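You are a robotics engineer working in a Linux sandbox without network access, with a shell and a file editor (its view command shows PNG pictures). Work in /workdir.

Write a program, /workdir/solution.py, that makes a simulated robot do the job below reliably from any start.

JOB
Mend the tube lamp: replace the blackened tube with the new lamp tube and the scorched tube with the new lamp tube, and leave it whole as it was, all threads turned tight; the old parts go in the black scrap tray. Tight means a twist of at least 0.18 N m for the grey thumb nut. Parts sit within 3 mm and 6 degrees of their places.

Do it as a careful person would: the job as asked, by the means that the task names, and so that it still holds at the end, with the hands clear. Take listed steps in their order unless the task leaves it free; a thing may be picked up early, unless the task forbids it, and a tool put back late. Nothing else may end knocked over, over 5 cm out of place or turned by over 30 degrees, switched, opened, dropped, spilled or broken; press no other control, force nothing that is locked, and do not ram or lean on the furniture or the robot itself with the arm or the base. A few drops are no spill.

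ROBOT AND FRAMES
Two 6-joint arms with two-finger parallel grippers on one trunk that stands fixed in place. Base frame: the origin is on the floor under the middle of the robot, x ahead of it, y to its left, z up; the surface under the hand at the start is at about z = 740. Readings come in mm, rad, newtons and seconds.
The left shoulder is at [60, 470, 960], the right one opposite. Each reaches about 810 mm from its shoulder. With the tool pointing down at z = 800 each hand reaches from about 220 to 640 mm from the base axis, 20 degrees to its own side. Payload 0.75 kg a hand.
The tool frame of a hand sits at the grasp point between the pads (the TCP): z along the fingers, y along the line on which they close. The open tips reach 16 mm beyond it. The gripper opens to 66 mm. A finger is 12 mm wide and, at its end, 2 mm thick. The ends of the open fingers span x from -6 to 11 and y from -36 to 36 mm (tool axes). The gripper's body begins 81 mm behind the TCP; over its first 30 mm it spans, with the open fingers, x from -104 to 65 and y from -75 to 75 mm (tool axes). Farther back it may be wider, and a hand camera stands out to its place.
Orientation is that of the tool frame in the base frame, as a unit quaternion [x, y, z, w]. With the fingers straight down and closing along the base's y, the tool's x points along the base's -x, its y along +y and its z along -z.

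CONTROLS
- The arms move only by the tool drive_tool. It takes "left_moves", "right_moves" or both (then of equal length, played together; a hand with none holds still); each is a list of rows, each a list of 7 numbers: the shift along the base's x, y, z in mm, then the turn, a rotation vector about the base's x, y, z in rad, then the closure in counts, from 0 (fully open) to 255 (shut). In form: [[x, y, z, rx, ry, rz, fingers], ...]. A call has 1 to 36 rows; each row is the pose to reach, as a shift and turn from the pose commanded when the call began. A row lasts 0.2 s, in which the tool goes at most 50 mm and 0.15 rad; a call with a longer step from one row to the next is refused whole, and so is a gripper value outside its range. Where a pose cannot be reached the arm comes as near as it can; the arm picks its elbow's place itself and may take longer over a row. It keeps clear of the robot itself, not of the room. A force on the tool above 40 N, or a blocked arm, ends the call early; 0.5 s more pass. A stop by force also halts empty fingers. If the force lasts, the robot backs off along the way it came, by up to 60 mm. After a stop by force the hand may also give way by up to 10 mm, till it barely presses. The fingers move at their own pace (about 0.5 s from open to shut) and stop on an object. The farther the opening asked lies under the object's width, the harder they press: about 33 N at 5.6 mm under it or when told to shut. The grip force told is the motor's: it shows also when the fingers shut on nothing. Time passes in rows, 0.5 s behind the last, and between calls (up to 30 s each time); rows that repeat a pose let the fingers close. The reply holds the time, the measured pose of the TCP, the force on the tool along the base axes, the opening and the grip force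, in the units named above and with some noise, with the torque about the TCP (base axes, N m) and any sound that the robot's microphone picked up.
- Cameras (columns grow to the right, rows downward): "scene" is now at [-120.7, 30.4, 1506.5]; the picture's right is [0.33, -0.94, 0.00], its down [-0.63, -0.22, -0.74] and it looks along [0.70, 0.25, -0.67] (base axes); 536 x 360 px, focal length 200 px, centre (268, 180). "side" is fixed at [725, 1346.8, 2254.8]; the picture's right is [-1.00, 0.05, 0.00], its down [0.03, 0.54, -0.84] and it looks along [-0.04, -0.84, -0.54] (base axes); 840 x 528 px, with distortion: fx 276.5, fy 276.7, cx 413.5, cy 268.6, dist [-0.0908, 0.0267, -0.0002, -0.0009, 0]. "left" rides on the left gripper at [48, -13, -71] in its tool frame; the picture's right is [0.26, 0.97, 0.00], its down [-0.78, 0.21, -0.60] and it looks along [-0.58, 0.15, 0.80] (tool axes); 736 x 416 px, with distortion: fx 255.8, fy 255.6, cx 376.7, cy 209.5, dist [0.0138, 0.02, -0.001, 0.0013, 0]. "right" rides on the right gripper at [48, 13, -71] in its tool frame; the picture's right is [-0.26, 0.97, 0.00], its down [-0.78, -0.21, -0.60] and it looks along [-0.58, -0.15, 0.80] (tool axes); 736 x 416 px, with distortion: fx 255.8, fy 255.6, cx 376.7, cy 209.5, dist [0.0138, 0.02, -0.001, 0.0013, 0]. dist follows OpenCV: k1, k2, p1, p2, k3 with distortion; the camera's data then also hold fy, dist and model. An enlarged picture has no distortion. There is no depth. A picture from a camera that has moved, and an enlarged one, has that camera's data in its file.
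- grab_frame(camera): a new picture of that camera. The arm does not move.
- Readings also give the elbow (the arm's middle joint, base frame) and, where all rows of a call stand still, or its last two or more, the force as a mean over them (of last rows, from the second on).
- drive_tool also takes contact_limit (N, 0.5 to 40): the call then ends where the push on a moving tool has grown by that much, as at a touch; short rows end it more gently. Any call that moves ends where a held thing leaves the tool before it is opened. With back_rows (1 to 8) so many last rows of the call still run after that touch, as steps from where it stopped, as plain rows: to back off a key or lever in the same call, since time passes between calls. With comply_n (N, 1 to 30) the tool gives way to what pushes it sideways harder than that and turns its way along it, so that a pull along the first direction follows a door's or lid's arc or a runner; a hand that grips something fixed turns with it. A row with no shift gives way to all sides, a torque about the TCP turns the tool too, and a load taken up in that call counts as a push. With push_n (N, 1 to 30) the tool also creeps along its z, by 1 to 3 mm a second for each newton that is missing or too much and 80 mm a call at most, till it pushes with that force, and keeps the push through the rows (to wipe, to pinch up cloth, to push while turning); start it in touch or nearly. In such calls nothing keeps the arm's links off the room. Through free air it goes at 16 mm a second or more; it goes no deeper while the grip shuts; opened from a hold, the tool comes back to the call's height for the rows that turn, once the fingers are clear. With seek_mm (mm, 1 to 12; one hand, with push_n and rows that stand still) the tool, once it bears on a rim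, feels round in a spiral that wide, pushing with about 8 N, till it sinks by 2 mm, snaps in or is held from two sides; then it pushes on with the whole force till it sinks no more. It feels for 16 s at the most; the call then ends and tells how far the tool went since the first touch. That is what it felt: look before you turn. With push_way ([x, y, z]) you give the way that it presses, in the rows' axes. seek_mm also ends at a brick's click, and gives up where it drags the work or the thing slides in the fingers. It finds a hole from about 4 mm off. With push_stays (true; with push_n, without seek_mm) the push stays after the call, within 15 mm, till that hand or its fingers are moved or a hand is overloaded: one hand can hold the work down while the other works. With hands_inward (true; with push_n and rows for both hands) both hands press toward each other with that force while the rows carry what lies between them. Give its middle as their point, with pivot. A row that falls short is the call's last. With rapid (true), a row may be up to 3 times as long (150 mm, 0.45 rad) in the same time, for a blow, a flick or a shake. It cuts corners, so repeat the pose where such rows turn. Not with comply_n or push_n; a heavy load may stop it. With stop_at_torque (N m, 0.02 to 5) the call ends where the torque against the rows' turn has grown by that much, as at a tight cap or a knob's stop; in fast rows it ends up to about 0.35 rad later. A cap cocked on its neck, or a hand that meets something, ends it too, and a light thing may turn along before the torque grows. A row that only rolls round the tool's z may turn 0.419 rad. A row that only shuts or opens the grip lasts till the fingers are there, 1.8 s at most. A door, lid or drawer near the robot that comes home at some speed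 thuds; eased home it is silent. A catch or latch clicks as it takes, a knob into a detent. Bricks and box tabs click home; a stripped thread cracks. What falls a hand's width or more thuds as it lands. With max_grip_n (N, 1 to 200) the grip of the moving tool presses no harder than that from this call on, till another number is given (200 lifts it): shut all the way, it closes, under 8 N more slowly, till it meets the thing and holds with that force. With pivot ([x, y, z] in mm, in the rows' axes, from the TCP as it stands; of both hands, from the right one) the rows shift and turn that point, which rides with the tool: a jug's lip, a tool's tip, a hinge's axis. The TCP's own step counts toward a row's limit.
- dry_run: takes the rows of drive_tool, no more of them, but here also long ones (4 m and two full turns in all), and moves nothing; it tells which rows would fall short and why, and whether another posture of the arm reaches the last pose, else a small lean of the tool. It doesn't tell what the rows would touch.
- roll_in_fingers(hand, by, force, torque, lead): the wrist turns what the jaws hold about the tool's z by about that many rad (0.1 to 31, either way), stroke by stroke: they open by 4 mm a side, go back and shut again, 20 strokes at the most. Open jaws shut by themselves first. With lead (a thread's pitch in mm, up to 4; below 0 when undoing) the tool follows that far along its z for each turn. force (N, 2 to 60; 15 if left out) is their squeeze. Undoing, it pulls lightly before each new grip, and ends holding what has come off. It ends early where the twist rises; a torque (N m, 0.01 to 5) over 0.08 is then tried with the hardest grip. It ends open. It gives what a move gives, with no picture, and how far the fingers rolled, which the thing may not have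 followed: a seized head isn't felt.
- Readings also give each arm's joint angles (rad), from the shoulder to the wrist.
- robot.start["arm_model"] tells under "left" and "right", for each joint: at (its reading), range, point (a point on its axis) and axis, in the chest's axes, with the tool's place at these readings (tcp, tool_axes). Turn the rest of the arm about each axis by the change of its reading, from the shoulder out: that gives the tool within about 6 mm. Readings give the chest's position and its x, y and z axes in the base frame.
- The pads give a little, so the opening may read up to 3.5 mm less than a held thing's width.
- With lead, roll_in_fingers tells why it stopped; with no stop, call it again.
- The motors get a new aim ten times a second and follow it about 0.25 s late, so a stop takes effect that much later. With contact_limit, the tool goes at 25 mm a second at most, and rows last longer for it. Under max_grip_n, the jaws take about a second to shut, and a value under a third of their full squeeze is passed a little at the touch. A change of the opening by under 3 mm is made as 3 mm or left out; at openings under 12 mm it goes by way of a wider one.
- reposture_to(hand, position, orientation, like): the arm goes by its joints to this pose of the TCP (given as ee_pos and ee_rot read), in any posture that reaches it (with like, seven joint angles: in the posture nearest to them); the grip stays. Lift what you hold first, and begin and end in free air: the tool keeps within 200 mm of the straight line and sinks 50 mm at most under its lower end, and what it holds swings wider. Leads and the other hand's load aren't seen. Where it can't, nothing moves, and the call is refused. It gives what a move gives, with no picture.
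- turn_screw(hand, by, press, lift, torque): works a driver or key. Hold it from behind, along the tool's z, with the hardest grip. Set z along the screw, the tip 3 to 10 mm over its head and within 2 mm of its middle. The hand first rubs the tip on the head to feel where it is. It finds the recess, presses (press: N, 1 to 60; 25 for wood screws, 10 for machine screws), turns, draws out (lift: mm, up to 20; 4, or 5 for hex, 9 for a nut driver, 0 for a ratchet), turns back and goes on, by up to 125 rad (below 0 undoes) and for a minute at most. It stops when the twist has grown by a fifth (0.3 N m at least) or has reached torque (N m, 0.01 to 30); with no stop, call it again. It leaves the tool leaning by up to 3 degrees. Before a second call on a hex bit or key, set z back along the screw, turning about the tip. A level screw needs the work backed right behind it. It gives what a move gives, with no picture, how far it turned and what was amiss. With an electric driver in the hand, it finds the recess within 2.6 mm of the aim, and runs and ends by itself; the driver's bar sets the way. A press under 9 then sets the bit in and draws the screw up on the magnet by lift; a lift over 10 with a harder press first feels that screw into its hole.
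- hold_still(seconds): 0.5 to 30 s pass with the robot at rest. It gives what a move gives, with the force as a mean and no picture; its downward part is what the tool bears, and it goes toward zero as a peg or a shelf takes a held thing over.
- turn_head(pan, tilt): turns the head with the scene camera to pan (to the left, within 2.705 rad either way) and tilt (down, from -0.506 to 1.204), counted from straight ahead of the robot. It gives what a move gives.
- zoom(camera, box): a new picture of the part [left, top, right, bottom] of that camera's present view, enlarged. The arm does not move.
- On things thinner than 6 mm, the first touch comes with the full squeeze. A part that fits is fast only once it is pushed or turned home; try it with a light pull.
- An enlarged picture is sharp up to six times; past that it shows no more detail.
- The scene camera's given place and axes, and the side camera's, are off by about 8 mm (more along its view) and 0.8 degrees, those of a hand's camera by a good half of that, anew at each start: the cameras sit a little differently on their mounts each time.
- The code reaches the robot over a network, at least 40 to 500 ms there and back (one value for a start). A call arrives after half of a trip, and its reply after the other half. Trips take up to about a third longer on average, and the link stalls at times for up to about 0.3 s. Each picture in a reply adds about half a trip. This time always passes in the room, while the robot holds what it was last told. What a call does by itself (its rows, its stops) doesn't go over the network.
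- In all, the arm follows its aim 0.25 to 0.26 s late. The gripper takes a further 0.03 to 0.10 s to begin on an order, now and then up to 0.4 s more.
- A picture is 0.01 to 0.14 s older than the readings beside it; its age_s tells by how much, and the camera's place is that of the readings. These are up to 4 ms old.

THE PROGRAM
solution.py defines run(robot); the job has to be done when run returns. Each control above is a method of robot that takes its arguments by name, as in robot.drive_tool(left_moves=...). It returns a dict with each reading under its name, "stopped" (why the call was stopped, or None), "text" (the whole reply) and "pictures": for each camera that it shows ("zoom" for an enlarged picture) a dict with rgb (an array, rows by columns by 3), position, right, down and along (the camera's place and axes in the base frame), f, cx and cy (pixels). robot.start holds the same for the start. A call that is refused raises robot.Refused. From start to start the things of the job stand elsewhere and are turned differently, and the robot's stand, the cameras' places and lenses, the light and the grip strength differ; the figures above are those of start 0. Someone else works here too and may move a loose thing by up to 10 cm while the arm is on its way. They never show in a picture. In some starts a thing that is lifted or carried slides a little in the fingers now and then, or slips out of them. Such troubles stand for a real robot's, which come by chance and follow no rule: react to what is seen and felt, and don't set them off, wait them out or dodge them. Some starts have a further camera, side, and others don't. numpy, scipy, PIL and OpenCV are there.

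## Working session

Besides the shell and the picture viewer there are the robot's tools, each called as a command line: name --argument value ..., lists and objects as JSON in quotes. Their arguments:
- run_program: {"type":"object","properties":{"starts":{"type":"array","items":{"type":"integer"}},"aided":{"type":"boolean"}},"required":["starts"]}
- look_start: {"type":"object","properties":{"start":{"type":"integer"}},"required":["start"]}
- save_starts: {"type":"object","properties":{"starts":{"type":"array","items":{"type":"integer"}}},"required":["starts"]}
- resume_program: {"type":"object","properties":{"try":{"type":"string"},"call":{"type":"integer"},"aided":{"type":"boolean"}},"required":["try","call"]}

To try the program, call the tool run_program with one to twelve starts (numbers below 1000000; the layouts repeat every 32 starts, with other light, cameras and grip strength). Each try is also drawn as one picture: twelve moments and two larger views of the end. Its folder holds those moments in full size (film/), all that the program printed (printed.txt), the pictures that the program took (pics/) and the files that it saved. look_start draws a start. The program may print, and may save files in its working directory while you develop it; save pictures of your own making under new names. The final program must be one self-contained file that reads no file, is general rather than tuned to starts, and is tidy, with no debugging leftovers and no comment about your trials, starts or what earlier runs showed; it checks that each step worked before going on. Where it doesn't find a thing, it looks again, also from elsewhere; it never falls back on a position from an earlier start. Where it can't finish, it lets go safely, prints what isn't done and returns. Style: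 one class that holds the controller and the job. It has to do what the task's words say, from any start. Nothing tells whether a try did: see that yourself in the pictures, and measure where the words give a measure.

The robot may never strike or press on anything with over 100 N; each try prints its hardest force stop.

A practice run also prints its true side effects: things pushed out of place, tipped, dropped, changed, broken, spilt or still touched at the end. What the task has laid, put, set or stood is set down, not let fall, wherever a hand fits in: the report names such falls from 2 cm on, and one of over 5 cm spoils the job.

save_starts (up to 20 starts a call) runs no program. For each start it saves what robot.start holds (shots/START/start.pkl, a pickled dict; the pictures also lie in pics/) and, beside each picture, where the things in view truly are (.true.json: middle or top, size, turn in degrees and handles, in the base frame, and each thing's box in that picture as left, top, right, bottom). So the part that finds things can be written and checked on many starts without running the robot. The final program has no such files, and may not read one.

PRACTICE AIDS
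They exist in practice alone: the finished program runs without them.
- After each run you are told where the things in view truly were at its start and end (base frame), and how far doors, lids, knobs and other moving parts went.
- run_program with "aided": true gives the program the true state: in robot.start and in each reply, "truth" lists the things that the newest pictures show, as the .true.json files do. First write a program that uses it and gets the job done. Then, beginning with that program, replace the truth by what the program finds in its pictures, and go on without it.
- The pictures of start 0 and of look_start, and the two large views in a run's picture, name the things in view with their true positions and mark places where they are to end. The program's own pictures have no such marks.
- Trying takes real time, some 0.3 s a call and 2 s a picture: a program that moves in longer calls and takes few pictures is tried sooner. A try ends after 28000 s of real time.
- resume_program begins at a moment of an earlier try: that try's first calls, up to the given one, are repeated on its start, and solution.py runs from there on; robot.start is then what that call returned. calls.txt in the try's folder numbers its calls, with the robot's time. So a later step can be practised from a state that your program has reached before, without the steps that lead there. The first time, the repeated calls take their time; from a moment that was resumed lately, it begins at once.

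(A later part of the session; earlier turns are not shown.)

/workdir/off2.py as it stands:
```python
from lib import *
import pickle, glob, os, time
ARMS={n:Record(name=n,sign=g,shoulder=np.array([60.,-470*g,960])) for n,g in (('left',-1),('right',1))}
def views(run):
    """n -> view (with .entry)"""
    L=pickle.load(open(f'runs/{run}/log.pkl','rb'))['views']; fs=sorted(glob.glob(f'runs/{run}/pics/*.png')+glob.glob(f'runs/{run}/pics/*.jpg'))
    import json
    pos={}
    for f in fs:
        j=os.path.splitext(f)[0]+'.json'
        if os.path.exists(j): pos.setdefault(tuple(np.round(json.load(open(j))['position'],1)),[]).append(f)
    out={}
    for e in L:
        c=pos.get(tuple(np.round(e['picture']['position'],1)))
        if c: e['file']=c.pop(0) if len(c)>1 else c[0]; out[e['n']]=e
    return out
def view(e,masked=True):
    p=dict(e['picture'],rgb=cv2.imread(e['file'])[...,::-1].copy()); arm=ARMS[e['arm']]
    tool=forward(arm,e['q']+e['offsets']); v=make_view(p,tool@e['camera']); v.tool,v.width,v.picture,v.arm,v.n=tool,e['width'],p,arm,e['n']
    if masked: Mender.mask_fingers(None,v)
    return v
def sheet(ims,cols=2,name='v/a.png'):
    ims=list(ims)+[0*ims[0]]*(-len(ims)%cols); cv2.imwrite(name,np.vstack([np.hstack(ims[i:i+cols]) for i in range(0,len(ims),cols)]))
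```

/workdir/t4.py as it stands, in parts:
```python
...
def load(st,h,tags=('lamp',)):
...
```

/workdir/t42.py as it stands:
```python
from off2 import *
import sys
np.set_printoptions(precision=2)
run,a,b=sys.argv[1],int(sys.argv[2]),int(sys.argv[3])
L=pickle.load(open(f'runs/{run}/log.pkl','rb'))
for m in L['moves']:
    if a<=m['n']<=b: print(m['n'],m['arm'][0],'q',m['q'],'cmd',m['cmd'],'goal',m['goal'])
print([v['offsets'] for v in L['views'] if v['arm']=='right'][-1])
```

```bash
cd /workdir; ./py t42.py 040_start167 670 683; sed -n '672,686p' runs/040_start167/calls.txt | tr '\n' ';'; echo; n=$(grep -n "\[682\]" runs/040_start167/out.txt | head -1 | cut -d: -f1); sed -n "$((n-8)),$((n))p" runs/040_start167/out.txt | cut -c1-200; grep -n "^    <" runs/040_start167/out.txt | head -12 | cut -c1-150
```

```text
672 r q [0.55 0.49 1.88 0.06 0.97 0.78] cmd [ 0.6   0.39  2.05 -0.02  0.69  0.01] goal [ 0.6   0.4   2.05 -0.02  0.69  0.01]
674 r q [0.55 0.53 1.89 0.05 0.91 0.77] cmd [ 0.6   0.44  2.06 -0.02  0.63  0.01] goal [ 0.6   0.45  2.06 -0.02  0.63  0.02]
676 r q [0.55 0.55 1.89 0.06 0.91 0.77] cmd [ 0.6   0.43  2.06 -0.02  0.62  0.  ] goal [ 0.6   0.46  2.06 -0.02  0.63  0.01]
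677 r q [0.55 0.54 1.89 0.06 0.9  0.76] cmd [ 0.61  0.43  2.06 -0.02  0.62  0.  ] goal [ 0.6   0.46  2.06 -0.02  0.63  0.01]
678 r q [0.55 0.54 1.89 0.05 0.9  0.76] cmd [ 0.61  0.42  2.07 -0.03  0.62 -0.  ] goal [ 0.6   0.46  2.06 -0.02  0.63  0.01]
679 r q [0.55 0.54 1.9  0.06 0.9  0.75] cmd [ 0.61  0.42  2.07 -0.03  0.61 -0.  ] goal [ 0.6   0.46  2.06 -0.02  0.63  0.01]
680 r q [0.56 0.54 1.9  0.05 0.9  0.76] cmd [ 0.61  0.42  2.07 -0.03  0.61 -0.  ] goal [ 0.6   0.46  2.06 -0.02  0.63  0.01]
681 r q [0.56 0.53 1.9  0.05 0.9  0.76] cmd [ 0.61  0.42  2.07 -0.03  0.61 -0.01] goal [ 0.6   0.46  2.06 -0.02  0.63  0.01]
683 r q [0.5  0.48 1.8  0.2  1.16 1.44] cmd [0.61 0.39 1.88 0.02 1.02 0.76] goal [0.56 0.43 1.89 0.04 1.01 0.76]
[-0.01  0.   -0.01  0.02 -0.   -0.01]
672 1353.5 s drive_tool;673 1353.6 s grab_frame;674 1358.4 s drive_tool;675 1358.5 s grab_frame;676 1364.0 s drive_tool;677 1368.0 s drive_tool;678 1372.0 s drive_tool;679 1376.1 s drive_tool;680 1380.1 s drive_tool;681 1384.1 s drive_tool;682 1385.8 s drive_tool;683 1389.4 s drive_tool;684 1389.5 s grab_frame;685 1398.1 s drive_tool;686 1399.7 s drive_tool;
[661] l tighten -8.0 twist 0.34 idle 0.01 t=1327 p=[ 1.1 -0.3 19.2] F=[ 4.1 -4.2 -1.4] Tz=0.37 w=24.1 f=33.5
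[662] l tighten -10.0 twist 0.33 idle 0.01 t=1328 p=[ 1.1 -0.5 19.3] F=[-5.5  4.5  0.1] Tz=0.42 w=24.4 f=33.4
[663] l tighten -12.0 twist 0.35 idle 0.01 t=1330 p=[ 1.2 -0.4 19.2] F=[-2.6  1.3  1.4] Tz=0.41 w=24.4 f=32.9
    <668> right hand out of reach, approached as far as the arm can: row 5 (row 5: joint 6 at its end (1 is at the shoulder); short by 1.0 mm and 0.07 rad)
  [671] r fix nut share 1.00 sup 32 sc 23 cov 1.00 sp 0.4 moved [-0.8  0.6  1.3] [-0. -0. -0.]
  [673] r fix nut share 0.89 sup 36 sc 23 cov 0.88 sp 0.4 moved [-0.3  0.8  1.4] [-0.1 -0.1 -0. ]
  [675] r fix nut share 0.79 sup 33 sc 22 cov 0.79 sp 0.4 moved [ 0.1 -0.6 -1.5] [ 0.1 -0.1 -0. ]
[681] r closed in t=1384 p=[ 0.4 -2.9 -3. ] F=[ 4.5  2.9 -2.6] Tz=-0.04 w=43.9 f=0.0
[682] r grasped nut t=1386 p=[ 1.3 -3.  22. ] F=[3.1 0.8 0.1] Tz=-0.02 w=24.8 f=22.3
102:    <278> heard: pop
152:    <365> heard: snap
174:    <394> heard: pop
227:    <476> heard: snap
237:    <488> right hand out of reach, approached as far as the arm can: row 6 (row 6: joint 6 at its end (1 is at the shoulder); short by 5.0 mm and 
330:    <668> right hand out of reach, approached as far as the arm can: row 5 (row 5: joint 6 at its end (1 is at the shoulder); short by 1.0 mm and 
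345:    <701> right hand out of reach, approached as far as the arm can: row 1 (row 1: joint 6 at its end (1 is at the shoulder); short by 1.0 mm and 
347:    <702> right hand out of reach, approached as far as the arm can: row 3 (row 3: joint 6 at its end (1 is at the shoulder); short by 3.0 mm and 
350:    <712> right hand out of reach, approached as far as the arm can: row 6 (row 6: joint 4 at its end (1 is at the shoulder); short by 7.0 mm and 
351:    <714> right hand out of reach, approached as far as the arm can: row 7 (row 7: joint 4 at its end (1 is at the shoulder); short by 18.0 mm and
352:    <715> right hand out of reach, approached as far as the arm can: row 1 (row 1: joint 4 at its end (1 is at the shoulder); short by 5.0 mm and 
353:    <717> right hand out of reach, approached as far as the arm can: row 2 (row 2: joint 6 at its end (1 is at the shoulder); short by 14.0 mm and
```

```bash
cd /workdir; ./py t42.py 040_start167 478 492;  ./py t42.py 040_start167 664 671; grep holder runs/040_start167/out.txt; python3 - <<'E'
import pickle
s=pickle.load(open('shots/0/start.pkl','rb'))
print([j['range'] for j in s['arm_model']['right']['joints']] if 'joints' in s['arm_model']['right'] else s['arm_model']['right'])
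E
grep -h "^holder" runs/040_start*/out.txt runs/038_start*/out.txt | sed -E 's/holder ([0-9]) \[[^]]*\] //' | awk '{print $3}' | sort | uniq -c
```

```text
481 l q [ 1.03  0.84  1.05 -0.33  0.9   0.65] cmd [ 1.03  0.8   1.03 -0.32  0.91  0.64] goal [ 1.03  0.84  1.05 -0.33  0.91  0.64]
483 l q [ 1.03  0.8   1.01 -0.31  0.98  0.62] cmd [ 1.03  0.76  0.99 -0.31  0.98  0.62] goal [ 1.03  0.8   1.01 -0.31  0.98  0.62]
484 l q [-0.35 -0.37  1.95 -0.04  1.56 -0.41] cmd [-0.36 -0.37  1.93 -0.04  1.57 -0.41] goal [-0.35 -0.36  1.94 -0.04  1.57 -0.41]
486 r q [0.6  0.36 1.95 1.56 0.38 2.79] cmd [0.6  0.33 1.94 1.57 0.37 2.79] goal [0.6  0.37 1.95 1.57 0.38 2.79]
487 l q [-0.35 -0.36  1.95 -0.04  1.57 -0.41] cmd [-0.36 -0.37  1.93 -0.04  1.57 -0.41] goal [-0.35 -0.36  1.94 -0.04  1.57 -0.41]
489 r q [0.31 0.13 1.66 0.29 1.57 2.54] cmd [-0.37 -0.38  1.94 -0.02  1.57 -0.36] goal [-0.37 -0.37  1.95 -0.02  1.57 -0.36]
490 l q [ 0.8   0.64  1.28  0.51  1.12 -1.51] cmd [ 0.81  0.63  1.29  0.51  1.12 -1.51] goal [ 0.8   0.63  1.29  0.51  1.12 -1.51]
[-0.01  0.   -0.01  0.02 -0.   -0.01]
666 l q [ 0.77  0.55  1.26 -0.04  1.33 -0.2 ] cmd [ 0.77  0.52  1.25 -0.04  1.34 -0.2 ] goal [ 0.77  0.55  1.26 -0.04  1.33 -0.2 ]
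667 l q [-0.35 -0.36  1.95 -0.04  1.57 -0.41] cmd [-0.36 -0.37  1.93 -0.04  1.57 -0.41] goal [-0.35 -0.36  1.94 -0.04  1.57 -0.41]
669 r q [0.54 0.39 1.85 0.04 1.1  0.79] cmd [ 0.6   0.28  2.03 -0.02  0.83  0.01] goal [ 0.59  0.28  2.03 -0.02  0.83  0.01]
[-0.01  0.   -0.01  0.02 -0.   -0.01]
holder 0 [ -2. 119.] (40, 40, 150) 35.0 0.47
holder 0 [ -2. 113.] (40, 40, 150) 32.0 0.48
holder 2 [ 79. 118.] (40, 50, 90) 31.0 0.45
holder 2 [ 77. 138.] (20, 50, -90) 29.0 0.09
{'at': [0.90652, 0.2817, 0.00017, 1.42419, 0.00105, 1.4495, 0.90007], 'range': [[-3.05433, 3.05433], [-1.81514, 1.22173], [0.0, 0.0], [0.03491, 3.10669], [-3.05433, 3.05433], [-1.8326, 2.19911], [-3.05433, 3.05433]], 'point': [[60.0, -470.0, -48.0], [60.0, -470.0, 0.0], [60.0, -470.0, 0.0], [146.7, -359.3, 271.6], [268.8, -203.2, 244.7], [329.9, -125.2, 231.2], [328.9, -126.3, 126.5]], 'axis': [[0.0, 0.0, 1.0], [-0.7874, 0.6164, 0.0], [0.0, 0.0, 0.0], [-0.7874, 0.6164, 0.0], [0.6108, 0.7802, -0.1347], [-0.7873, 0.6165, 0.001], [-0.0094, -0.0103, -0.9999]], 'slides': [False, False, False, False, False, False, False], 'tcp': [328.1, -127.3, 31.5], 'tool_axes': [[-0.9999, -0.0055, 0.0086], [-0.0056, 0.9999, -0.0102], [-0.0086, -0.0103, -0.9999]]}
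     26 -90)
     28 0)
     20 150)
     21 90)
```

```bash
cd /workdir && wc -l src/*.py && cat src/d_ctl.py
```

```text
   248 src/a_geo.py
   269 src/b_vision.py
   171 src/c_models.py
   366 src/d_ctl.py
   233 src/e_find.py
   154 src/f_plan.py
   627 src/g_job.py
  2068 total


# ---------------------------------------------------------------- the controller and the job

OPEN = 66.0
TIGHT, FIRM = 0.24, 0.30
CARRY_LEVEL = 935.0
STANDING = (6, 6, 2.5, 0.5, 0.5, 2)
HANDOVER = shift(370, 0, 1080) @ turn(Y, 10) @ turn(X, -90)
BASE_GRIP = pinch([0, -12, -7], 90, 25)
GLASS_GRIP = turn(Y, 180) @ pinch([0, -65, -6], 90, 20)
DROOP = shift(y=-3) @ turn(X, 3.5)
NUT_GRIP = pinch([0, 0, 3], 0)
LEANS = (0, 10, -10, 20, -20, 30)
NUDGES = np.array([ZERO, ZERO, Y, -Y, X, -X])
TILTS = [angle * axis for axis in (X, Y) for angle in (-16, -6, 6, 16)]

# The ways into the seats: poses, each with a push and with how far above it the plate may come to a halt.
# The reflector goes in by one corner, and is squared by the seat's walls.
HOOD_WAY = [(tipped(0, -0.5, 36), ZERO, 0), (tipped(0, -0.5, 24), ZERO, 5), (tipped(0, -0.5, 14), ZERO, 5),
            (tipped(0, 0, -3), ZERO, 5.5)]
REFLECTOR_WAY = [(tipped(1.2, 1.2, 14, 2.7, 2), ZERO, 0), (tipped(1.2, 1.2, 5, 2.7, 2), ZERO, 2.7),
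                 (tipped(-1.5, 1.2, 5, 2.7, 2), -2.5 * X, 2.7), (tipped(-1, 1.2, 1, 2.7, -0.5), -1.5 * X, 5.5),
                 (tipped(0, -2, 1, 2.7), -3 * Y, 5.5), (tipped(0, -1, -3), -1.5 * Y, 5.5)]


def make_thing(name, shape, box, pose, **handling):
    """level: the height at which its frame rests; floors: where else it may land, over the table; swing: how far
    it may turn unseen; tilts: how it may lie askew; shuns: what it may be mistaken for; cover: how much of it
    a search has to see. handling: grips, width, squeeze, slip (in the fingers) and so on."""
    return Record(**{"name": name, "shape": shape, "box": box, "pose": pose, "level": pose[2, 3], "floors": (),
                     "swing": 60, "tilts": (), "shuns": (), "cover": 0.33, "doubt": STANDING, "mounted": False, "socket": None, **handling})


def resting(thing):
    """Where a thing would be if it stood level on what it last rested on."""
    pose = levelled(thing.pose, thing.shape.centre)
    return shift(z=thing.level - pose[2, 3]) @ pose


def middle_of(thing, pose):
    return apply(pose, np.mean(thing.box, 0))


class Mender:
    def __init__(self, robot):
        self.robot = robot
        self.reading = robot.start
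        self.left, self.right = self.make_arm("left", -1), self.make_arm("right", 1)
        self.arms = [self.left, self.right]
        self.lamp = self.hood = self.reflector = self.stock = self.scrap = None
        self.loose = []
        self.views = []
        self.replies = ""
        self.tries = 0

    def make_arm(self, name, sign):
        arm = Record(name=name, sign=sign, shoulder=np.array([60.0, -470.0 * sign, 960.0]), opening=OPEN,
                     thing=None, held=None, synced=False, rise=0.0, driven=np.zeros(6, bool),
                     offsets=np.zeros(6), way=np.zeros(6), give=np.zeros(6), bias=np.zeros((2, 6)))
        picture = self.robot.start["pictures"].get(name) or self.robot.grab_frame(camera=name)["pictures"][name]
        camera = shift(*picture["position"])
        camera[:3, :3] = Rotation.from_matrix(np.c_[picture["right"], picture["down"], picture["along"]]).as_matrix()
        arm.camera = inverse(self.read_pose(arm)) @ camera
        arm.command = self.joints(arm)
        return arm

    # ---- readings

    def call(self, control, **arguments):
        try:
            self.reading = getattr(self.robot, control)(**arguments)
        except self.robot.Refused as refusal:
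            raise InterruptedError(f"the robot refused {control} ({refusal})") from refusal
        self.replies += self.reading["text"]
        return self.reading

    def read_pose(self, arm):
        pose = shift(*self.reading[arm.name + "_ee_pos"])
        pose[:3, :3] = Rotation.from_quat(self.reading[arm.name + "_ee_rot"]).as_matrix()
        return pose

    def joints(self, arm):
        """The joints' readings, made finer with the TCP's."""
        q = np.array(self.reading[arm.name + "_joint angles"])[JOINTS]
        slope = jacobian(arm, q)[:3]
        rest = self.reading[arm.name + "_ee_pos"] - forward(arm, q)[:3, 3]
        return q + slope.T @ np.linalg.solve(slope @ slope.T + 4e4 * np.eye(3), rest)

    def width(self, arm):
        return self.reading[arm.name + "_gripper_width"]

    def tool(self, arm):
        """The tool's true pose, as far as the joints' offsets are known."""
        return forward(arm, self.joints(arm) + arm.offsets)

    def margin(self, arm, poses):
        """How far the arm stays from its limits (rad, or 100 mm of its reach) at a pose or at each of a stack."""
        q = solve(arm, poses) - arm.offsets
        wrist = np.linalg.norm(poses[..., :3, 3] - WRIST * poses[..., :3, 2] - arm.shoulder, axis=-1)
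        return np.minimum(np.minimum(q - JOINT_LOW, JOINT_HIGH - q).min(-1), (REACH - wrist) / 100)

    def lifted_margin(self, arm, poses, lift=50):
        return np.minimum(self.margin(arm, poses), self.margin(arm, shift(z=lift) @ poses))

    # ---- motion

    def lag(self, arm, q, way):
        """How far each joint comes to rest from its command after moving the given way."""
        load = gravity(q)
        sag = [0.0005, 0.001, 0.007, 0, 0.0005, 0] + load * [0, 0.048, 0, 0, 0.015, 0]
        friction = [0.0025, 0.002, 0.004, 0.0025, 0.004, 0.0035] + abs(load) * [0, 0.03, 0.011, 0, 0, 0]
        return sag - way * friction + (arm.bias[0] * (1 - way) + arm.bias[1] * (1 + way)) / 2

    def commands(self, arm, path, force=(0, 0, 0)):
        """Joint commands that lead the joints along a path in spite of sag and friction, and end with a push."""
        anchor = self.joints(arm)
        lag = anchor - arm.command + arm.give
        give = jacobian(arm, path[-1])[:3].T @ force / 1000 / STIFFNESS
        arm.driven = np.zeros(6, bool)
        result = []
        for q, share in zip(path, ease(len(path))):
            moved = abs(q - anchor) > 0.0012
            arm.way = np.where(moved, np.sign(q - anchor), arm.way)
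            arm.driven |= moved
            lag = np.where(moved, self.lag(arm, q, arm.way), lag)
            anchor = np.where(moved, q, anchor)
            result.append(q - lag + arm.give + share * (give - arm.give))
        arm.give = give
        return result

    def send(self, arm, commands, openings=None, **options):
        """Play joint commands and openings as rows, in as many calls as that takes."""
        rows, last, swing = [], arm.command, 0.42 if options.get("rapid") else 0.14
        for q, opening in zip(commands, openings or [arm.opening] * len(commands)):
            step = difference(forward(arm, q), forward(arm, last))
            parts = int(max(norm(step[:3]) / 45, norm(step[3:]) / swing)) + 1
            rows += [(last + (q - last) * (k + 1) / parts, opening) for k in range(parts)]
            last = q
        while rows:
            origin, moves, spin = forward(arm, arm.command), [], np.zeros(3)
            for q, opening in rows[:36]:
                step = difference(forward(arm, q), origin)
                if norm(step[3:]) > 1 and step[3:] @ spin < 0:
                    step[3:] -= 2 * np.pi * unit(step[3:])
                if moves and norm(step[3:] - spin) > 1.06 * swing:
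                    break
                spin = step[3:]
                moves.append([*map(float, step), float(np.clip(255 * (1 - opening / OPEN), 0, 255))])
            stopped = self.call("drive_tool", **{arm.name + "_moves": moves}, **options)["stopped"]
            (arm.command, arm.opening), rows = rows[len(moves) - 1], rows[len(moves):]
            for each in self.arms if stopped else ():
                each.command, each.give, each.synced = self.joints(each), np.zeros(6), False
            self.check_hold(arm)
            if stopped:
                raise InterruptedError(f"the {arm.name} arm was stopped")

    def check_path(self, arm, path):
        """Raise InterruptedError if a joint path would bring the hand up against the other one."""
        gaps = hand_gaps([forward(arm, q + arm.offsets) for q in path], [self.tool(self.arms[arm is self.left])])
        if gaps.min() < 35: print("      gap", gaps.min().round())  #D
        if gaps.min() < min(14, gaps[0] - 3):
            raise InterruptedError("the hands are in each other's way")

    def check_hold(self, arm):
        """Raise InterruptedError if what the hand carried has left it."""
        thing = arm.thing
        if thing and self.width(arm) < thing.width - 5:
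            thing.pose, arm.thing = self.tool(arm) @ arm.held, None
            raise InterruptedError(f"the {thing.name} slipped out of the fingers")

    def route(self, arm, start, goal, speed, spin):
        """Joint angles along a straight line, with the wrist turning the way that its limits allow."""
        q0, q1 = start + arm.offsets, solve(arm, goal)
        origin = forward(arm, q0)[:3, 3]
        count = int(np.ceil(5 * max(norm(goal[:3, 3] - origin) / speed, abs(q1 - q0)[[0, 3, 5]].max() / spin,
                                    norm(difference(goal, forward(arm, q0))[3:]) / spin))) + 2
        path = []
        for share in ease(count):
            pose = forward(arm, q0 + share * (q1 - q0))
            pose[:3, 3] = origin + share * (goal[:3, 3] - origin)
            path.append(solve(arm, pose) - arm.offsets)
        return path

    def move(self, arm, *goals, speed=140, spin=0.45, free=True, force=(0, 0, 0), **options):
        path = [self.joints(arm)]
        for goal in goals:
            path += self.route(arm, path[-1], goal, speed, spin)
        self.check_path(arm, path)
        self.send(arm, self.commands(arm, path[1:], force), **options)
        self.note(arm, path[-1], free)  #D
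        if free:
            error = np.clip(self.joints(arm) - path[-1], -0.012, 0.012)
            for k, way in enumerate(SIDES):
                arm.bias[k] += 0.15 * error * (arm.driven & (arm.way == way))

    def settle(self, arm, goal, within):
        """Move till the hand rests at a goal. The joints stick and slip, so each further try is content with less."""
        for slack in 1 + 0.6 * np.arange(6):
            error = difference(goal, self.tool(arm)) / slack
            if norm(error[:3]) < within and norm(error[3:]) < 0.012:
                break
            self.move(arm, goal, speed=30)

    def jump(self, arm, goal):
        """Go by the joints through free air; this also makes the command known."""
        q = solve(arm, goal) - arm.offsets
        command = self.commands(arm, [q])[0]
        pose = forward(arm, command)
        self.call("reposture_to", hand=arm.name, position=pose[:3, 3].tolist(),
                  orientation=Rotation.from_matrix(pose[:3, :3]).as_quat().tolist(),
                  like=np.insert(command, 2, 0).tolist())
        arm.command, arm.synced = command, True
        self.note(arm, q, "jump")  #D
        self.check_hold(arm)

    def travel(self, arm, goal):
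        """Go to a goal by way of a level that clears everything on the table."""
        here = self.tool(arm)
        raised = [within_reach(arm, shift(z=max(CARRY_LEVEL - pose[2, 3], 0)) @ pose) for pose in (here, goal)]
        if not arm.synced:
            self.move(arm, raised[0])
            self.jump(arm, self.tool(arm))
        elif norm(goal[:2, 3] - here[:2, 3]) < 25 and norm(difference(goal, here)[3:]) < 0.3:
            raised = []
        self.move(arm, *[pose for pose in raised if pose[2, 3] < CARRY_LEVEL + 1], within_reach(arm, goal))

    def play(self, arm, *parts, **options):
        """One call made of joint paths, of poses to go to slowly and of openings for the fingers."""
        path, openings, opening = [self.joints(arm)], [], arm.opening
        for part in parts:
            if np.isscalar(part):
                part, opening = path[-1:] * 2, part
            elif isinstance(part, np.ndarray):
                part = self.route(arm, path[-1], part, 40, 0.45)
            path += part
            openings += [opening] * len(part)
        self.send(arm, self.commands(arm, path[1:]), openings, **options)

    def press(self, arm, force):
        """Make the hand push with a force on what it touches, whatever it pushed with before."""
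        q = self.joints(arm)
        slope = jacobian(arm, q)
        arm.way = np.clip(np.linalg.solve(slope, np.r_[unit(force), 0, 0, 0]) / 0.0003, -1, 1)
        arm.give = slope[:3].T @ force / 1000 / STIFFNESS
        goal = q - self.lag(arm, q, arm.way) + arm.give
        self.send(arm, [arm.command + share * (goal - arm.command) for share in ease(4)])

    def relax(self, arm):
        self.press(arm, np.zeros(3))

    def shove(self, arm, goal, beyond, force):
        """One brisk push: the hand is sent beyond a goal for a moment, and ends pushing there with a force."""
        far, near = (solve(arm, pose) - arm.offsets for pose in (shift(*beyond) @ goal, goal))
        command = self.commands(arm, [far], force)[0]
        self.send(arm, [command] + [command + near - far] * 2)

    def twist(self, arm):
        """The torque, in N m, that holds the wrist back from where it was told to roll."""
        q = self.joints(arm)
        return (STIFFNESS * arm.way * (arm.command + self.lag(arm, q, arm.way) - q))[5]

    def grip(self, arm, opening, force=None):
        options = {} if force is None else {"max_grip_n": force}
        self.send(arm, [arm.command] * 2, [opening] * 2, **options)
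        return self.width(arm)

    def park(self, arm):
        self.travel(arm, hand([290, -560 * arm.sign, 1060], 0))

    # ---- seeing

    def look(self, arm, masked=True):
        picture = self.robot.grab_frame(camera=arm.name)["pictures"][arm.name]
        tool = self.tool(arm)
        view = make_view(picture, tool @ arm.camera)
        view.arm, view.q, view.tool, view.width = arm, self.joints(arm), tool, self.width(arm)
        view.picture = picture  #D
        if masked:
            self.mask_fingers(view)
        return view

    def mask_fingers(self, view):
        for hull in finger_hulls(view.width):
            block(view, apply(view.tool, hull))

    def calibrate_camera(self, arm, views, narrow):
        """Find how the camera sits on the hand from the edges of the open fingers; a view of them half shut confirms it."""
        shape = finger_model(views[0].width)
        for view in (*views, narrow):
            view.pose = arm.camera
        starts = [locate(view, shape, np.eye(4), (4, 4, 4, 0.6, 0.6, 0.6), 25).pose for view in views[:3]]
        first = max((track(views, shape, start, (4, 4, 4, 0.5, 0.5, 0.5), (6, 4, 3)) for start in starts),
                    key=lambda fit: fit.score)
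        rivals = [track(views, shape, np.eye(4), (5, 5, 5, 0.5, 0.5, 0.5), (8, 5, 3), first.pose @ shift(0, y, z))
                  for y in (-2, 0, 2) for z in (-4, 0, 4)]
        check = partial(track, [narrow], finger_model(narrow.width), doubt=(0.2, 0.2, 0.2, 0.05, 0.05, 0.05), reaches=(3,))
        fit = max([first, *rivals], key=lambda fit: fit.score + 3 * check(fit.pose).score)
        print(arm.name, "camera", (inverse(fit.pose) @ arm.camera)[:3, 3], (fit.pose - first.pose)[:3, 3], round(fit.share, 2), round(check(fit.pose).share, 2))  #D
        arm.camera = inverse(fit.pose) @ arm.camera
        for view in views:
            view.pose = view.tool @ arm.camera
            self.mask_fingers(view)

    def calibrate_joints(self, fixes):
        """Fit the joints' offsets and the lamp's place to sightings of the lamp."""
        def residuals(x):
            lamp, offsets = on_table(*x[12:]), {"left": x[:6], "right": x[6:12]}
            rows = [x[:12] / 0.06]
            for arm, q, relative in fixes:
                error = difference(lamp @ shift(z=FLANGE), forward(arm, q + offsets[arm.name]) @ relative @ shift(z=FLANGE))
                rows.append(np.r_[error[:3] / 1.5, error[3:] / 0.005])
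            return np.concatenate(rows)
        start = np.r_[self.left.offsets, self.right.offsets, self.lamp.pose[:2, 3], yaw_of(self.lamp.pose)]
        x = least_squares(residuals, least_squares(residuals, start, loss="soft_l1").x, loss="cauchy", f_scale=2).x
        self.left.offsets, self.right.offsets, self.lamp.pose = x[:6], x[6:12], on_table(*x[12:])

    def viewpoints(self, arm, target, count, distances, floor):
        """Well spread tool poses from which the camera sees a point from above, clear of the fingers."""
        random = np.random.default_rng(0)
        sight = unit(np.array([-0.3, -0.13 * arm.sign, 0.93]))
        across = unit(np.cross(target - arm.shoulder, Z))
        poses = []
        for lean in (20, 35, 50, 65):
            for _ in range(600):
                pose = (turn(across, random.uniform(-10, lean)) @ turn(np.cross(across, Z), random.uniform(-15, 15))
                        @ hand([0, 0, 0], random.uniform(-160, 160)))
                line_of_sight = pose[:3, :3] @ sight
                pose[:3, 3] = target - random.uniform(*distances) * line_of_sight - apply(pose, arm.camera[:3, 3])
                if line_of_sight[2] < -0.55 and pose[2, 3] > floor and pose[0, 3] > 200 and self.margin(arm, pose) > 0.08:
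                    poses.append(pose)
            if len(poses) > 80:
                break
        if not poses:
            return []
        angles = np.array([solve(arm, pose) for pose in poses]) * [2, 2, 1.5, 1, 1, 0.5]
        chosen = [int(np.linalg.norm(angles - angles.mean(0), axis=1).argmin())]
        while len(chosen) < min(count, len(poses)):
            chosen.append(int(np.linalg.norm(angles[:, None] - angles[chosen], axis=2).min(1).argmax()))
        return [poses[k] for k in sorted(chosen, key=lambda k: angles[k, 5])]

    def aimed(self, arm, target, distance):
        """A tool pose from which the camera sees a point between the fingers, from as high above as it can."""
        sight = unit(np.array([-0.36, -0.13 * arm.sign, 0.92]))
        outward = np.degrees(np.arctan2(*(target - arm.shoulder)[1::-1]))
        for lean in range(-20, 60, 5):
            pose = hand([0, 0, 0], outward, lean)
            pose[:3, 3] = target - apply(pose, arm.camera[:3, 3] + distance * sight)
            if self.margin(arm, pose) > 0.1:
                return pose
        return None

    def overlook(self, arm, targets):
        """Views of the table round some points, with which the hand's camera is also calibrated."""
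        poses = [self.aimed(arm, np.array([*target, TABLE + 50]), 460) for target in targets]
        views = []
        for pose in poses:
            if pose is not None and pose[2, 3] > 980:
                self.jump(arm, pose)
                views.append(self.look(arm, masked=False))
        self.grip(arm, 20)
        narrow = self.look(arm, masked=False)
        self.grip(arm, OPEN)
        self.park(arm)
        self.calibrate_camera(arm, views, narrow)
        return views
```

```bash
cd /workdir && cat src/e_find.py
```

```text
    # ---- finding things

    def best_fit(self, views, shape, low, high, yaws, cell=4.0, floor=TABLE, doubt=(10, 10, 6, 2, 2, 4), swing=False):
        """All fits of a model that stands somewhere in a region, the best first."""
        fits = []
        for view in views:
            for guess in search(view, shape, low, high, yaws, cell, 2 if len(views) > 1 else 5, floor):
                fits.append(locate(view, shape, guess, doubt, 10, swing))
                fits[-1].view = view
        return sorted(fits, key=lambda fit: -fit.score)

    def survey(self):
        """Look over the table, find the lamp and calibrate both arms on it."""
        for arm in self.arms:
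            self.jump(arm, hand([290, -560 * arm.sign, 1060], 0))
        for arm, targets in ((self.left, [(420, 720), (600, 620), (420, 500), (600, 380), (430, 300), (440, 150), (430, 0)]),
                             (self.right, [(420, -450), (600, -300), (420, -200), (620, -60), (430, -40), (440, 120)])):
            self.views += self.overlook(arm, targets)
        shape, doubt = closed_lamp(), (20, 20, 20, 4, 4, 4)
        fits = self.best_fit(self.views[3:7] + self.views[-4:], shape, (280, -200), (620, 480), np.arange(-170, -9, 4.0),
                             doubt=doubt, swing=True)
        if fits[0].share < 0.65:
            raise RuntimeError("the lamp is not to be seen")
        self.lamp = make_thing("lamp", shape, LAMP_BOX, on_table(*fits[0].pose[:2, 3], yaw_of(fits[0].pose)))
        fixes = [(fit.view.arm, fit.view.q, inverse(fit.view.tool) @ fit.pose) for fit in fits
                 if fit.share > 0.65 and fit.score > 0.5 * fits[0].score and norm(fit.pose[:3, 3] - fits[0].pose[:3, 3]) < 120]
        for arm in self.arms:
            self.calibrate_joints(fixes)
            for pose in self.viewpoints(arm, apply(self.lamp.pose, [0, 20, FLANGE]), 7, (170, 300), 930):
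                self.jump(arm, pose)
                view = self.look(arm)
                self.views.append(view)
                fit = locate(view, shape, self.lamp.pose, doubt, 45, True)
                if fit.share > 0.65 and fit.support > 60:
                    fixes.append((arm, view.q, inverse(view.tool) @ fit.pose))
                    self.calibrate_joints(fixes)
            self.park(arm)
        print(np.degrees(self.left.offsets), np.degrees(self.right.offsets), self.lamp.pose[:2, 3], yaw_of(self.lamp.pose), len(fixes))  #D
        for view in self.views:
            view.tool = forward(view.arm, view.q + view.arm.offsets)
            view.pose = view.tool @ view.arm.camera

    def map_table(self):
        """Find the trays, the table's edges and whatever else stands on it."""
        own = [[view for view in self.views if view.arm is arm] for arm in self.arms]
        trays = []
        for name, shape, views, low, high in (("tube tray", stock_model(), own[0][:5], (280, 200), (640, 780)),
                                              ("scrap tray", scrap_model(), own[1][:5], (280, -580), (660, -20))):
            fit = self.best_fit(views, shape, low, high, np.arange(-180, 0, 5.0))[0]
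            if fit.share < 0.7:
                raise RuntimeError(f"the {name} is not to be seen")
            trays.append(make_thing(name, shape, TRAY_BOX, on_table(*fit.pose[:2, 3], yaw_of(fit.pose))))
        self.stock, self.scrap = trays
        self.scrap.cover = 0.5
        likeness = np.concatenate([wood_likeness(views, self.lamp.pose) for views in own])
        votes, looks = (likeness > 0.55).sum(0), np.isfinite(likeness).sum(0)
        wood = (votes > 0) & (votes >= 0.5 * looks) | (looks == 0) & footprint(self.lamp.pose, LAMP_BOX, 70)
        wood |= footprint(self.lamp.pose, LAMP_BOX, 12)
        rows = np.flatnonzero(wood[:, 30:80].mean(1) > 0.7)
        top = np.zeros_like(wood)
        top[rows[0]:rows[-1] + 1, np.flatnonzero(wood[rows].mean(0) > 0.5)[0]:] = True
        clutter = top & ~wood & (MAP_POINTS[..., 0] > 500)
        for tray in trays:
            clutter &= ~footprint(tray.pose, TRAY_BOX, 25)
        self.from_edge = depths(top)
        self.from_clutter = depths(cv2.morphologyEx(clutter.astype(np.uint8), cv2.MORPH_OPEN, np.ones((9, 9))) == 0)
        self.views = []

    def look_past(self, arm):
        """A view in which what the hand carries is blanked out."""
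        view = self.look(arm)
        if arm.thing:
            block(view, apply(view.tool @ arm.held, corners(*np.array(arm.thing.box) + [[-2], [2]])))
        return view

    def is_apart(self, thing, pose):
        """Whether a place is not that of another thing of the same kind."""
        return all(norm((middle_of(thing, pose) - middle_of(other, other.pose))[:2]) > 15
                   for other in self.loose if other is not thing and other.box == thing.box)

    def fix(self, arm, thing, reach=25):
        """Correct a thing's place from where the hand is now; tell whether it is seen there.

        A poor fit is also tried farther along the thing's edges, in case it was moved."""
        view, level = self.look_past(arm), resting(thing)
        guesses = [level] + [thing.pose] * bool(thing.pose[2, 2] < 0.9993)
        fit = max((locate(view, thing.shape, guess, thing.doubt, reach) for guess in guesses), key=lambda fit: fit.score)
        if fit.share < 0.9:
            fit = self.askew(view, thing, fit, level)
        if fit.share < 0.85:
            for step in np.concatenate([np.outer((-75, -50, -25, 25, 50, 75), axis) for axis in (X, Y)]):
                rival = locate(view, thing.shape, level @ shift(*step), thing.doubt, 25)
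                if rival.share > max(fit.share + 0.05, 0.75) and rival.score > fit.score + 3 and self.is_apart(thing, rival.pose):
                    fit = rival
        self.debug("fix " + thing.name, view, thing.shape, fit, thing.pose)  #D
        if not self.believe(thing, fit):
            return False
        arm.rise = np.clip((apply(fit.pose, thing.shape.centre) - apply(level, thing.shape.centre))[2], -5, 5)
        return True

    def refine(self, arm, thing, reach, doubt):
        """Like fix, for a thing that this hand has just seen from nearby."""
        view = self.look_past(arm)
        fit = locate(view, thing.shape, shift(z=arm.rise) @ resting(thing), doubt, reach)
        self.debug("refine " + thing.name, view, thing.shape, fit, thing.pose)  #D
        return self.believe(thing, fit)

    def believe(self, thing, fit):
        """Take a fit for the thing's place if it is a good one; tell whether it is."""
        seen = fit.share > 0.55 and fit.support > 8 and fit.spread[:2].max() < 3.6
        if seen:
            thing.pose = fit.pose
        return seen

    def askew(self, view, thing, fit, near):
        """The fit, or a clearly better one of the thing lying tilted near a pose."""
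        rivals = [locate(view, thing.shape, near @ about(thing.shape.centre, rotation(np.radians(tilt))), (8, 8, 8, 4, 4, 4), 25)
                  for tilt in thing.tilts]
        return max([fit] + [rival for rival in rivals if rival.score > fit.score + 4], key=lambda fit: fit.score)

    def find(self, arm, thing):
        """Search for a thing round its last known place, from above and from other sides; wider after each mishap."""
        size, reach = norm(np.subtract(*thing.box)[:2]), 150 + 40 * self.tries
        middle = facing(arm, shift(*middle_of(thing, resting(thing))))
        yaws = yaw_of(thing.pose) + np.arange(-thing.swing, thing.swing + 1, 5.0)
        levels = [thing.level] + [TABLE + floor for floor in thing.floors if abs(TABLE + floor - thing.level) > 6]
        beside = [side * arm.sign * Y for side in (230, 170, -230, -170)]
        for offset in beside if arm.thing else reach * np.array([ZERO, 0.85 * Y, -0.85 * Y, -0.6 * X, 0.6 * X]):
            pose = self.aimed(arm, apply(middle, offset), 110 + reach + 0.4 * size)
            if pose is None or pose[2, 3] < CARRY_LEVEL - 30:
                continue
            self.travel(arm, pose)
            if not arm.thing and arm.opening < OPEN:
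                self.grip(arm, OPEN)
            view = self.look_past(arm)
            for other in thing.shuns:
                block(view, apply(other.pose, corners(*other.box)))
            fits = [fit for level in levels
                    for fit in self.best_fit([view], thing.shape, thing.pose[:2, 3] - reach, thing.pose[:2, 3] + reach,
                                             yaws, 1 + size / 120, level, (10, 10, 3, 2, 2, 4))]
            fits = sorted((fit for fit in fits if self.is_apart(thing, fit.pose)), key=lambda fit: -fit.score)
            fits += [self.askew(view, thing, fit, fit.pose) for fit in fits[:3] if fits[0].share < 0.9]
            fit = max((fit for fit in fits if fit.cover > thing.cover and fit.spread[:2].max() < 3.6 and self.is_apart(thing, fit.pose)),
                      key=lambda fit: fit.score, default=None)
            if fit: self.debug("find " + thing.name, view, thing.shape, fit, thing.pose)  #D
            if fit and fit.share > 0.72 and fit.support > 8:
                thing.pose, level = fit.pose, levelled(fit.pose, thing.shape.centre)[2, 3]
                if thing.floors and abs(level - thing.level) > 5:
                    thing.level = level
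                return
        raise InterruptedError(f"the {thing.name} is not to be seen")

    def fix_held(self, arm):
        """Measure how the thing lies in the fingers. A larger slip is believed only where it fits clearly better."""
        view, thing = self.look(arm), arm.thing
        guess = view.tool @ between_pads(arm.held)
        fit = locate(view, thing.shape, guess, np.minimum(thing.slip, (2, 2, 1, 0.6, 0.6, 0.6)), 10)
        slipped = max((locate(view, thing.shape, view.tool @ about(PAD, turn(Y, tilt)) @ between_pads(arm.held), thing.slip, 25)
                       for tilt in (0, -6, 6)), key=lambda fit: fit.score)
        if slipped.score > fit.score + 1: print(f"      loose {slipped.score:.1f} {slipped.share:.2f} tight {fit.score:.1f} {fit.share:.2f}")  #D
        if slipped.score > fit.score + 4:
            fit = slipped
        self.debug("held " + thing.name, view, thing.shape, fit, guess)  #D
        if fit.share > 0.5:
            arm.held = inverse(view.tool) @ fit.pose

    # ---- taking and leaving things

    def hover(self, arm, thing, relative, opening=None):
        """Bring the hand to a pose that is tied to a thing, and see the thing from there."""
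        for _ in range(3):
            self.travel(arm, thing.pose @ relative)
            if opening is not None and opening != arm.opening:
                self.grip(arm, opening)
            expected = thing.pose
            if not self.fix(arm, thing):
                self.find(arm, thing)
            elif norm(difference(thing.pose @ relative, expected @ relative)[:3]) < 15:
                return
        raise InterruptedError(f"the {thing.name} is not where it seemed to be")

    def close_in(self, arm, thing, grip, opening, back=70):
        """Put the open fingers round a grip on a thing, looking on the way down."""
        self.hover(arm, thing, grip @ shift(z=-back), opening)
        for heights, speed in (((22,), 70), ((6, 0), 40)):
            expected = thing.pose @ grip
            self.move(arm, *[shift(z=height) @ expected for height in heights], speed=speed)
            if not self.fix(arm, thing, 15) or norm(difference(thing.pose @ grip, expected)[:3]) > 9:
                raise InterruptedError(f"the {thing.name} has gone from its place")
        self.settle(arm, thing.pose @ grip, 1.0)
        self.show(arm, "closed in", thing.pose @ grip)  #D
        miss = difference(thing.pose @ grip, self.tool(arm))
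        if norm(miss[:2]) > 4 or not -4 < miss[2] < 5:
            raise InterruptedError(f"the fingers don't get round the {thing.name}")

    def grasp(self, arm, thing):
        if abs(self.grip(arm, 0, thing.squeeze) - thing.width) > 3.5:
            raise InterruptedError(f"the fingers missed the {thing.name}")
        arm.thing, arm.held = thing, between_pads(inverse(self.tool(arm)) @ thing.pose)
        self.show(arm, "grasped " + thing.name, thing.pose)  #D

    def pick(self, arm, thing, grip):
        """Lift a thing that lies free."""
        self.close_in(arm, thing, grip, min(thing.width + 20, 44))
        self.grasp(arm, thing)
        self.move(arm, shift(z=45) @ self.tool(arm), speed=50)
        self.fix_held(arm)

    def let_go(self, arm, room=16):
        """Stop pushing and open the fingers by so much."""
        self.relax(arm)
        if arm.thing:
            arm.thing.pose, arm.thing = self.tool(arm) @ arm.held, None
        self.grip(arm, min(self.width(arm) + room, OPEN))

    def put_down(self, arm, place, room=16):
        """Carry the thing to a place, lower it until it rests there and leave it."""
        thing = arm.thing
        self.travel(arm, shift(z=35) @ place @ inverse(arm.held))
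        self.fix_held(arm)
        goal = place @ inverse(arm.held)
        self.move(arm, shift(z=7) @ goal, speed=50)
        thing.level = place[2, 3]
        for depth in range(1, 17, 3):
            self.move(arm, shift(z=-depth) @ goal, speed=15, free=False)
            self.show(arm, f"down {depth}", goal)  #D
            if self.tool(arm)[2, 3] > goal[2, 3] - depth + 2.5:
                break
        else:
            raise InterruptedError(f"the {thing.name} finds nothing to rest on")
        self.let_go(arm, room)
        self.move(arm, shift(z=45) @ self.tool(arm), speed=60)
```

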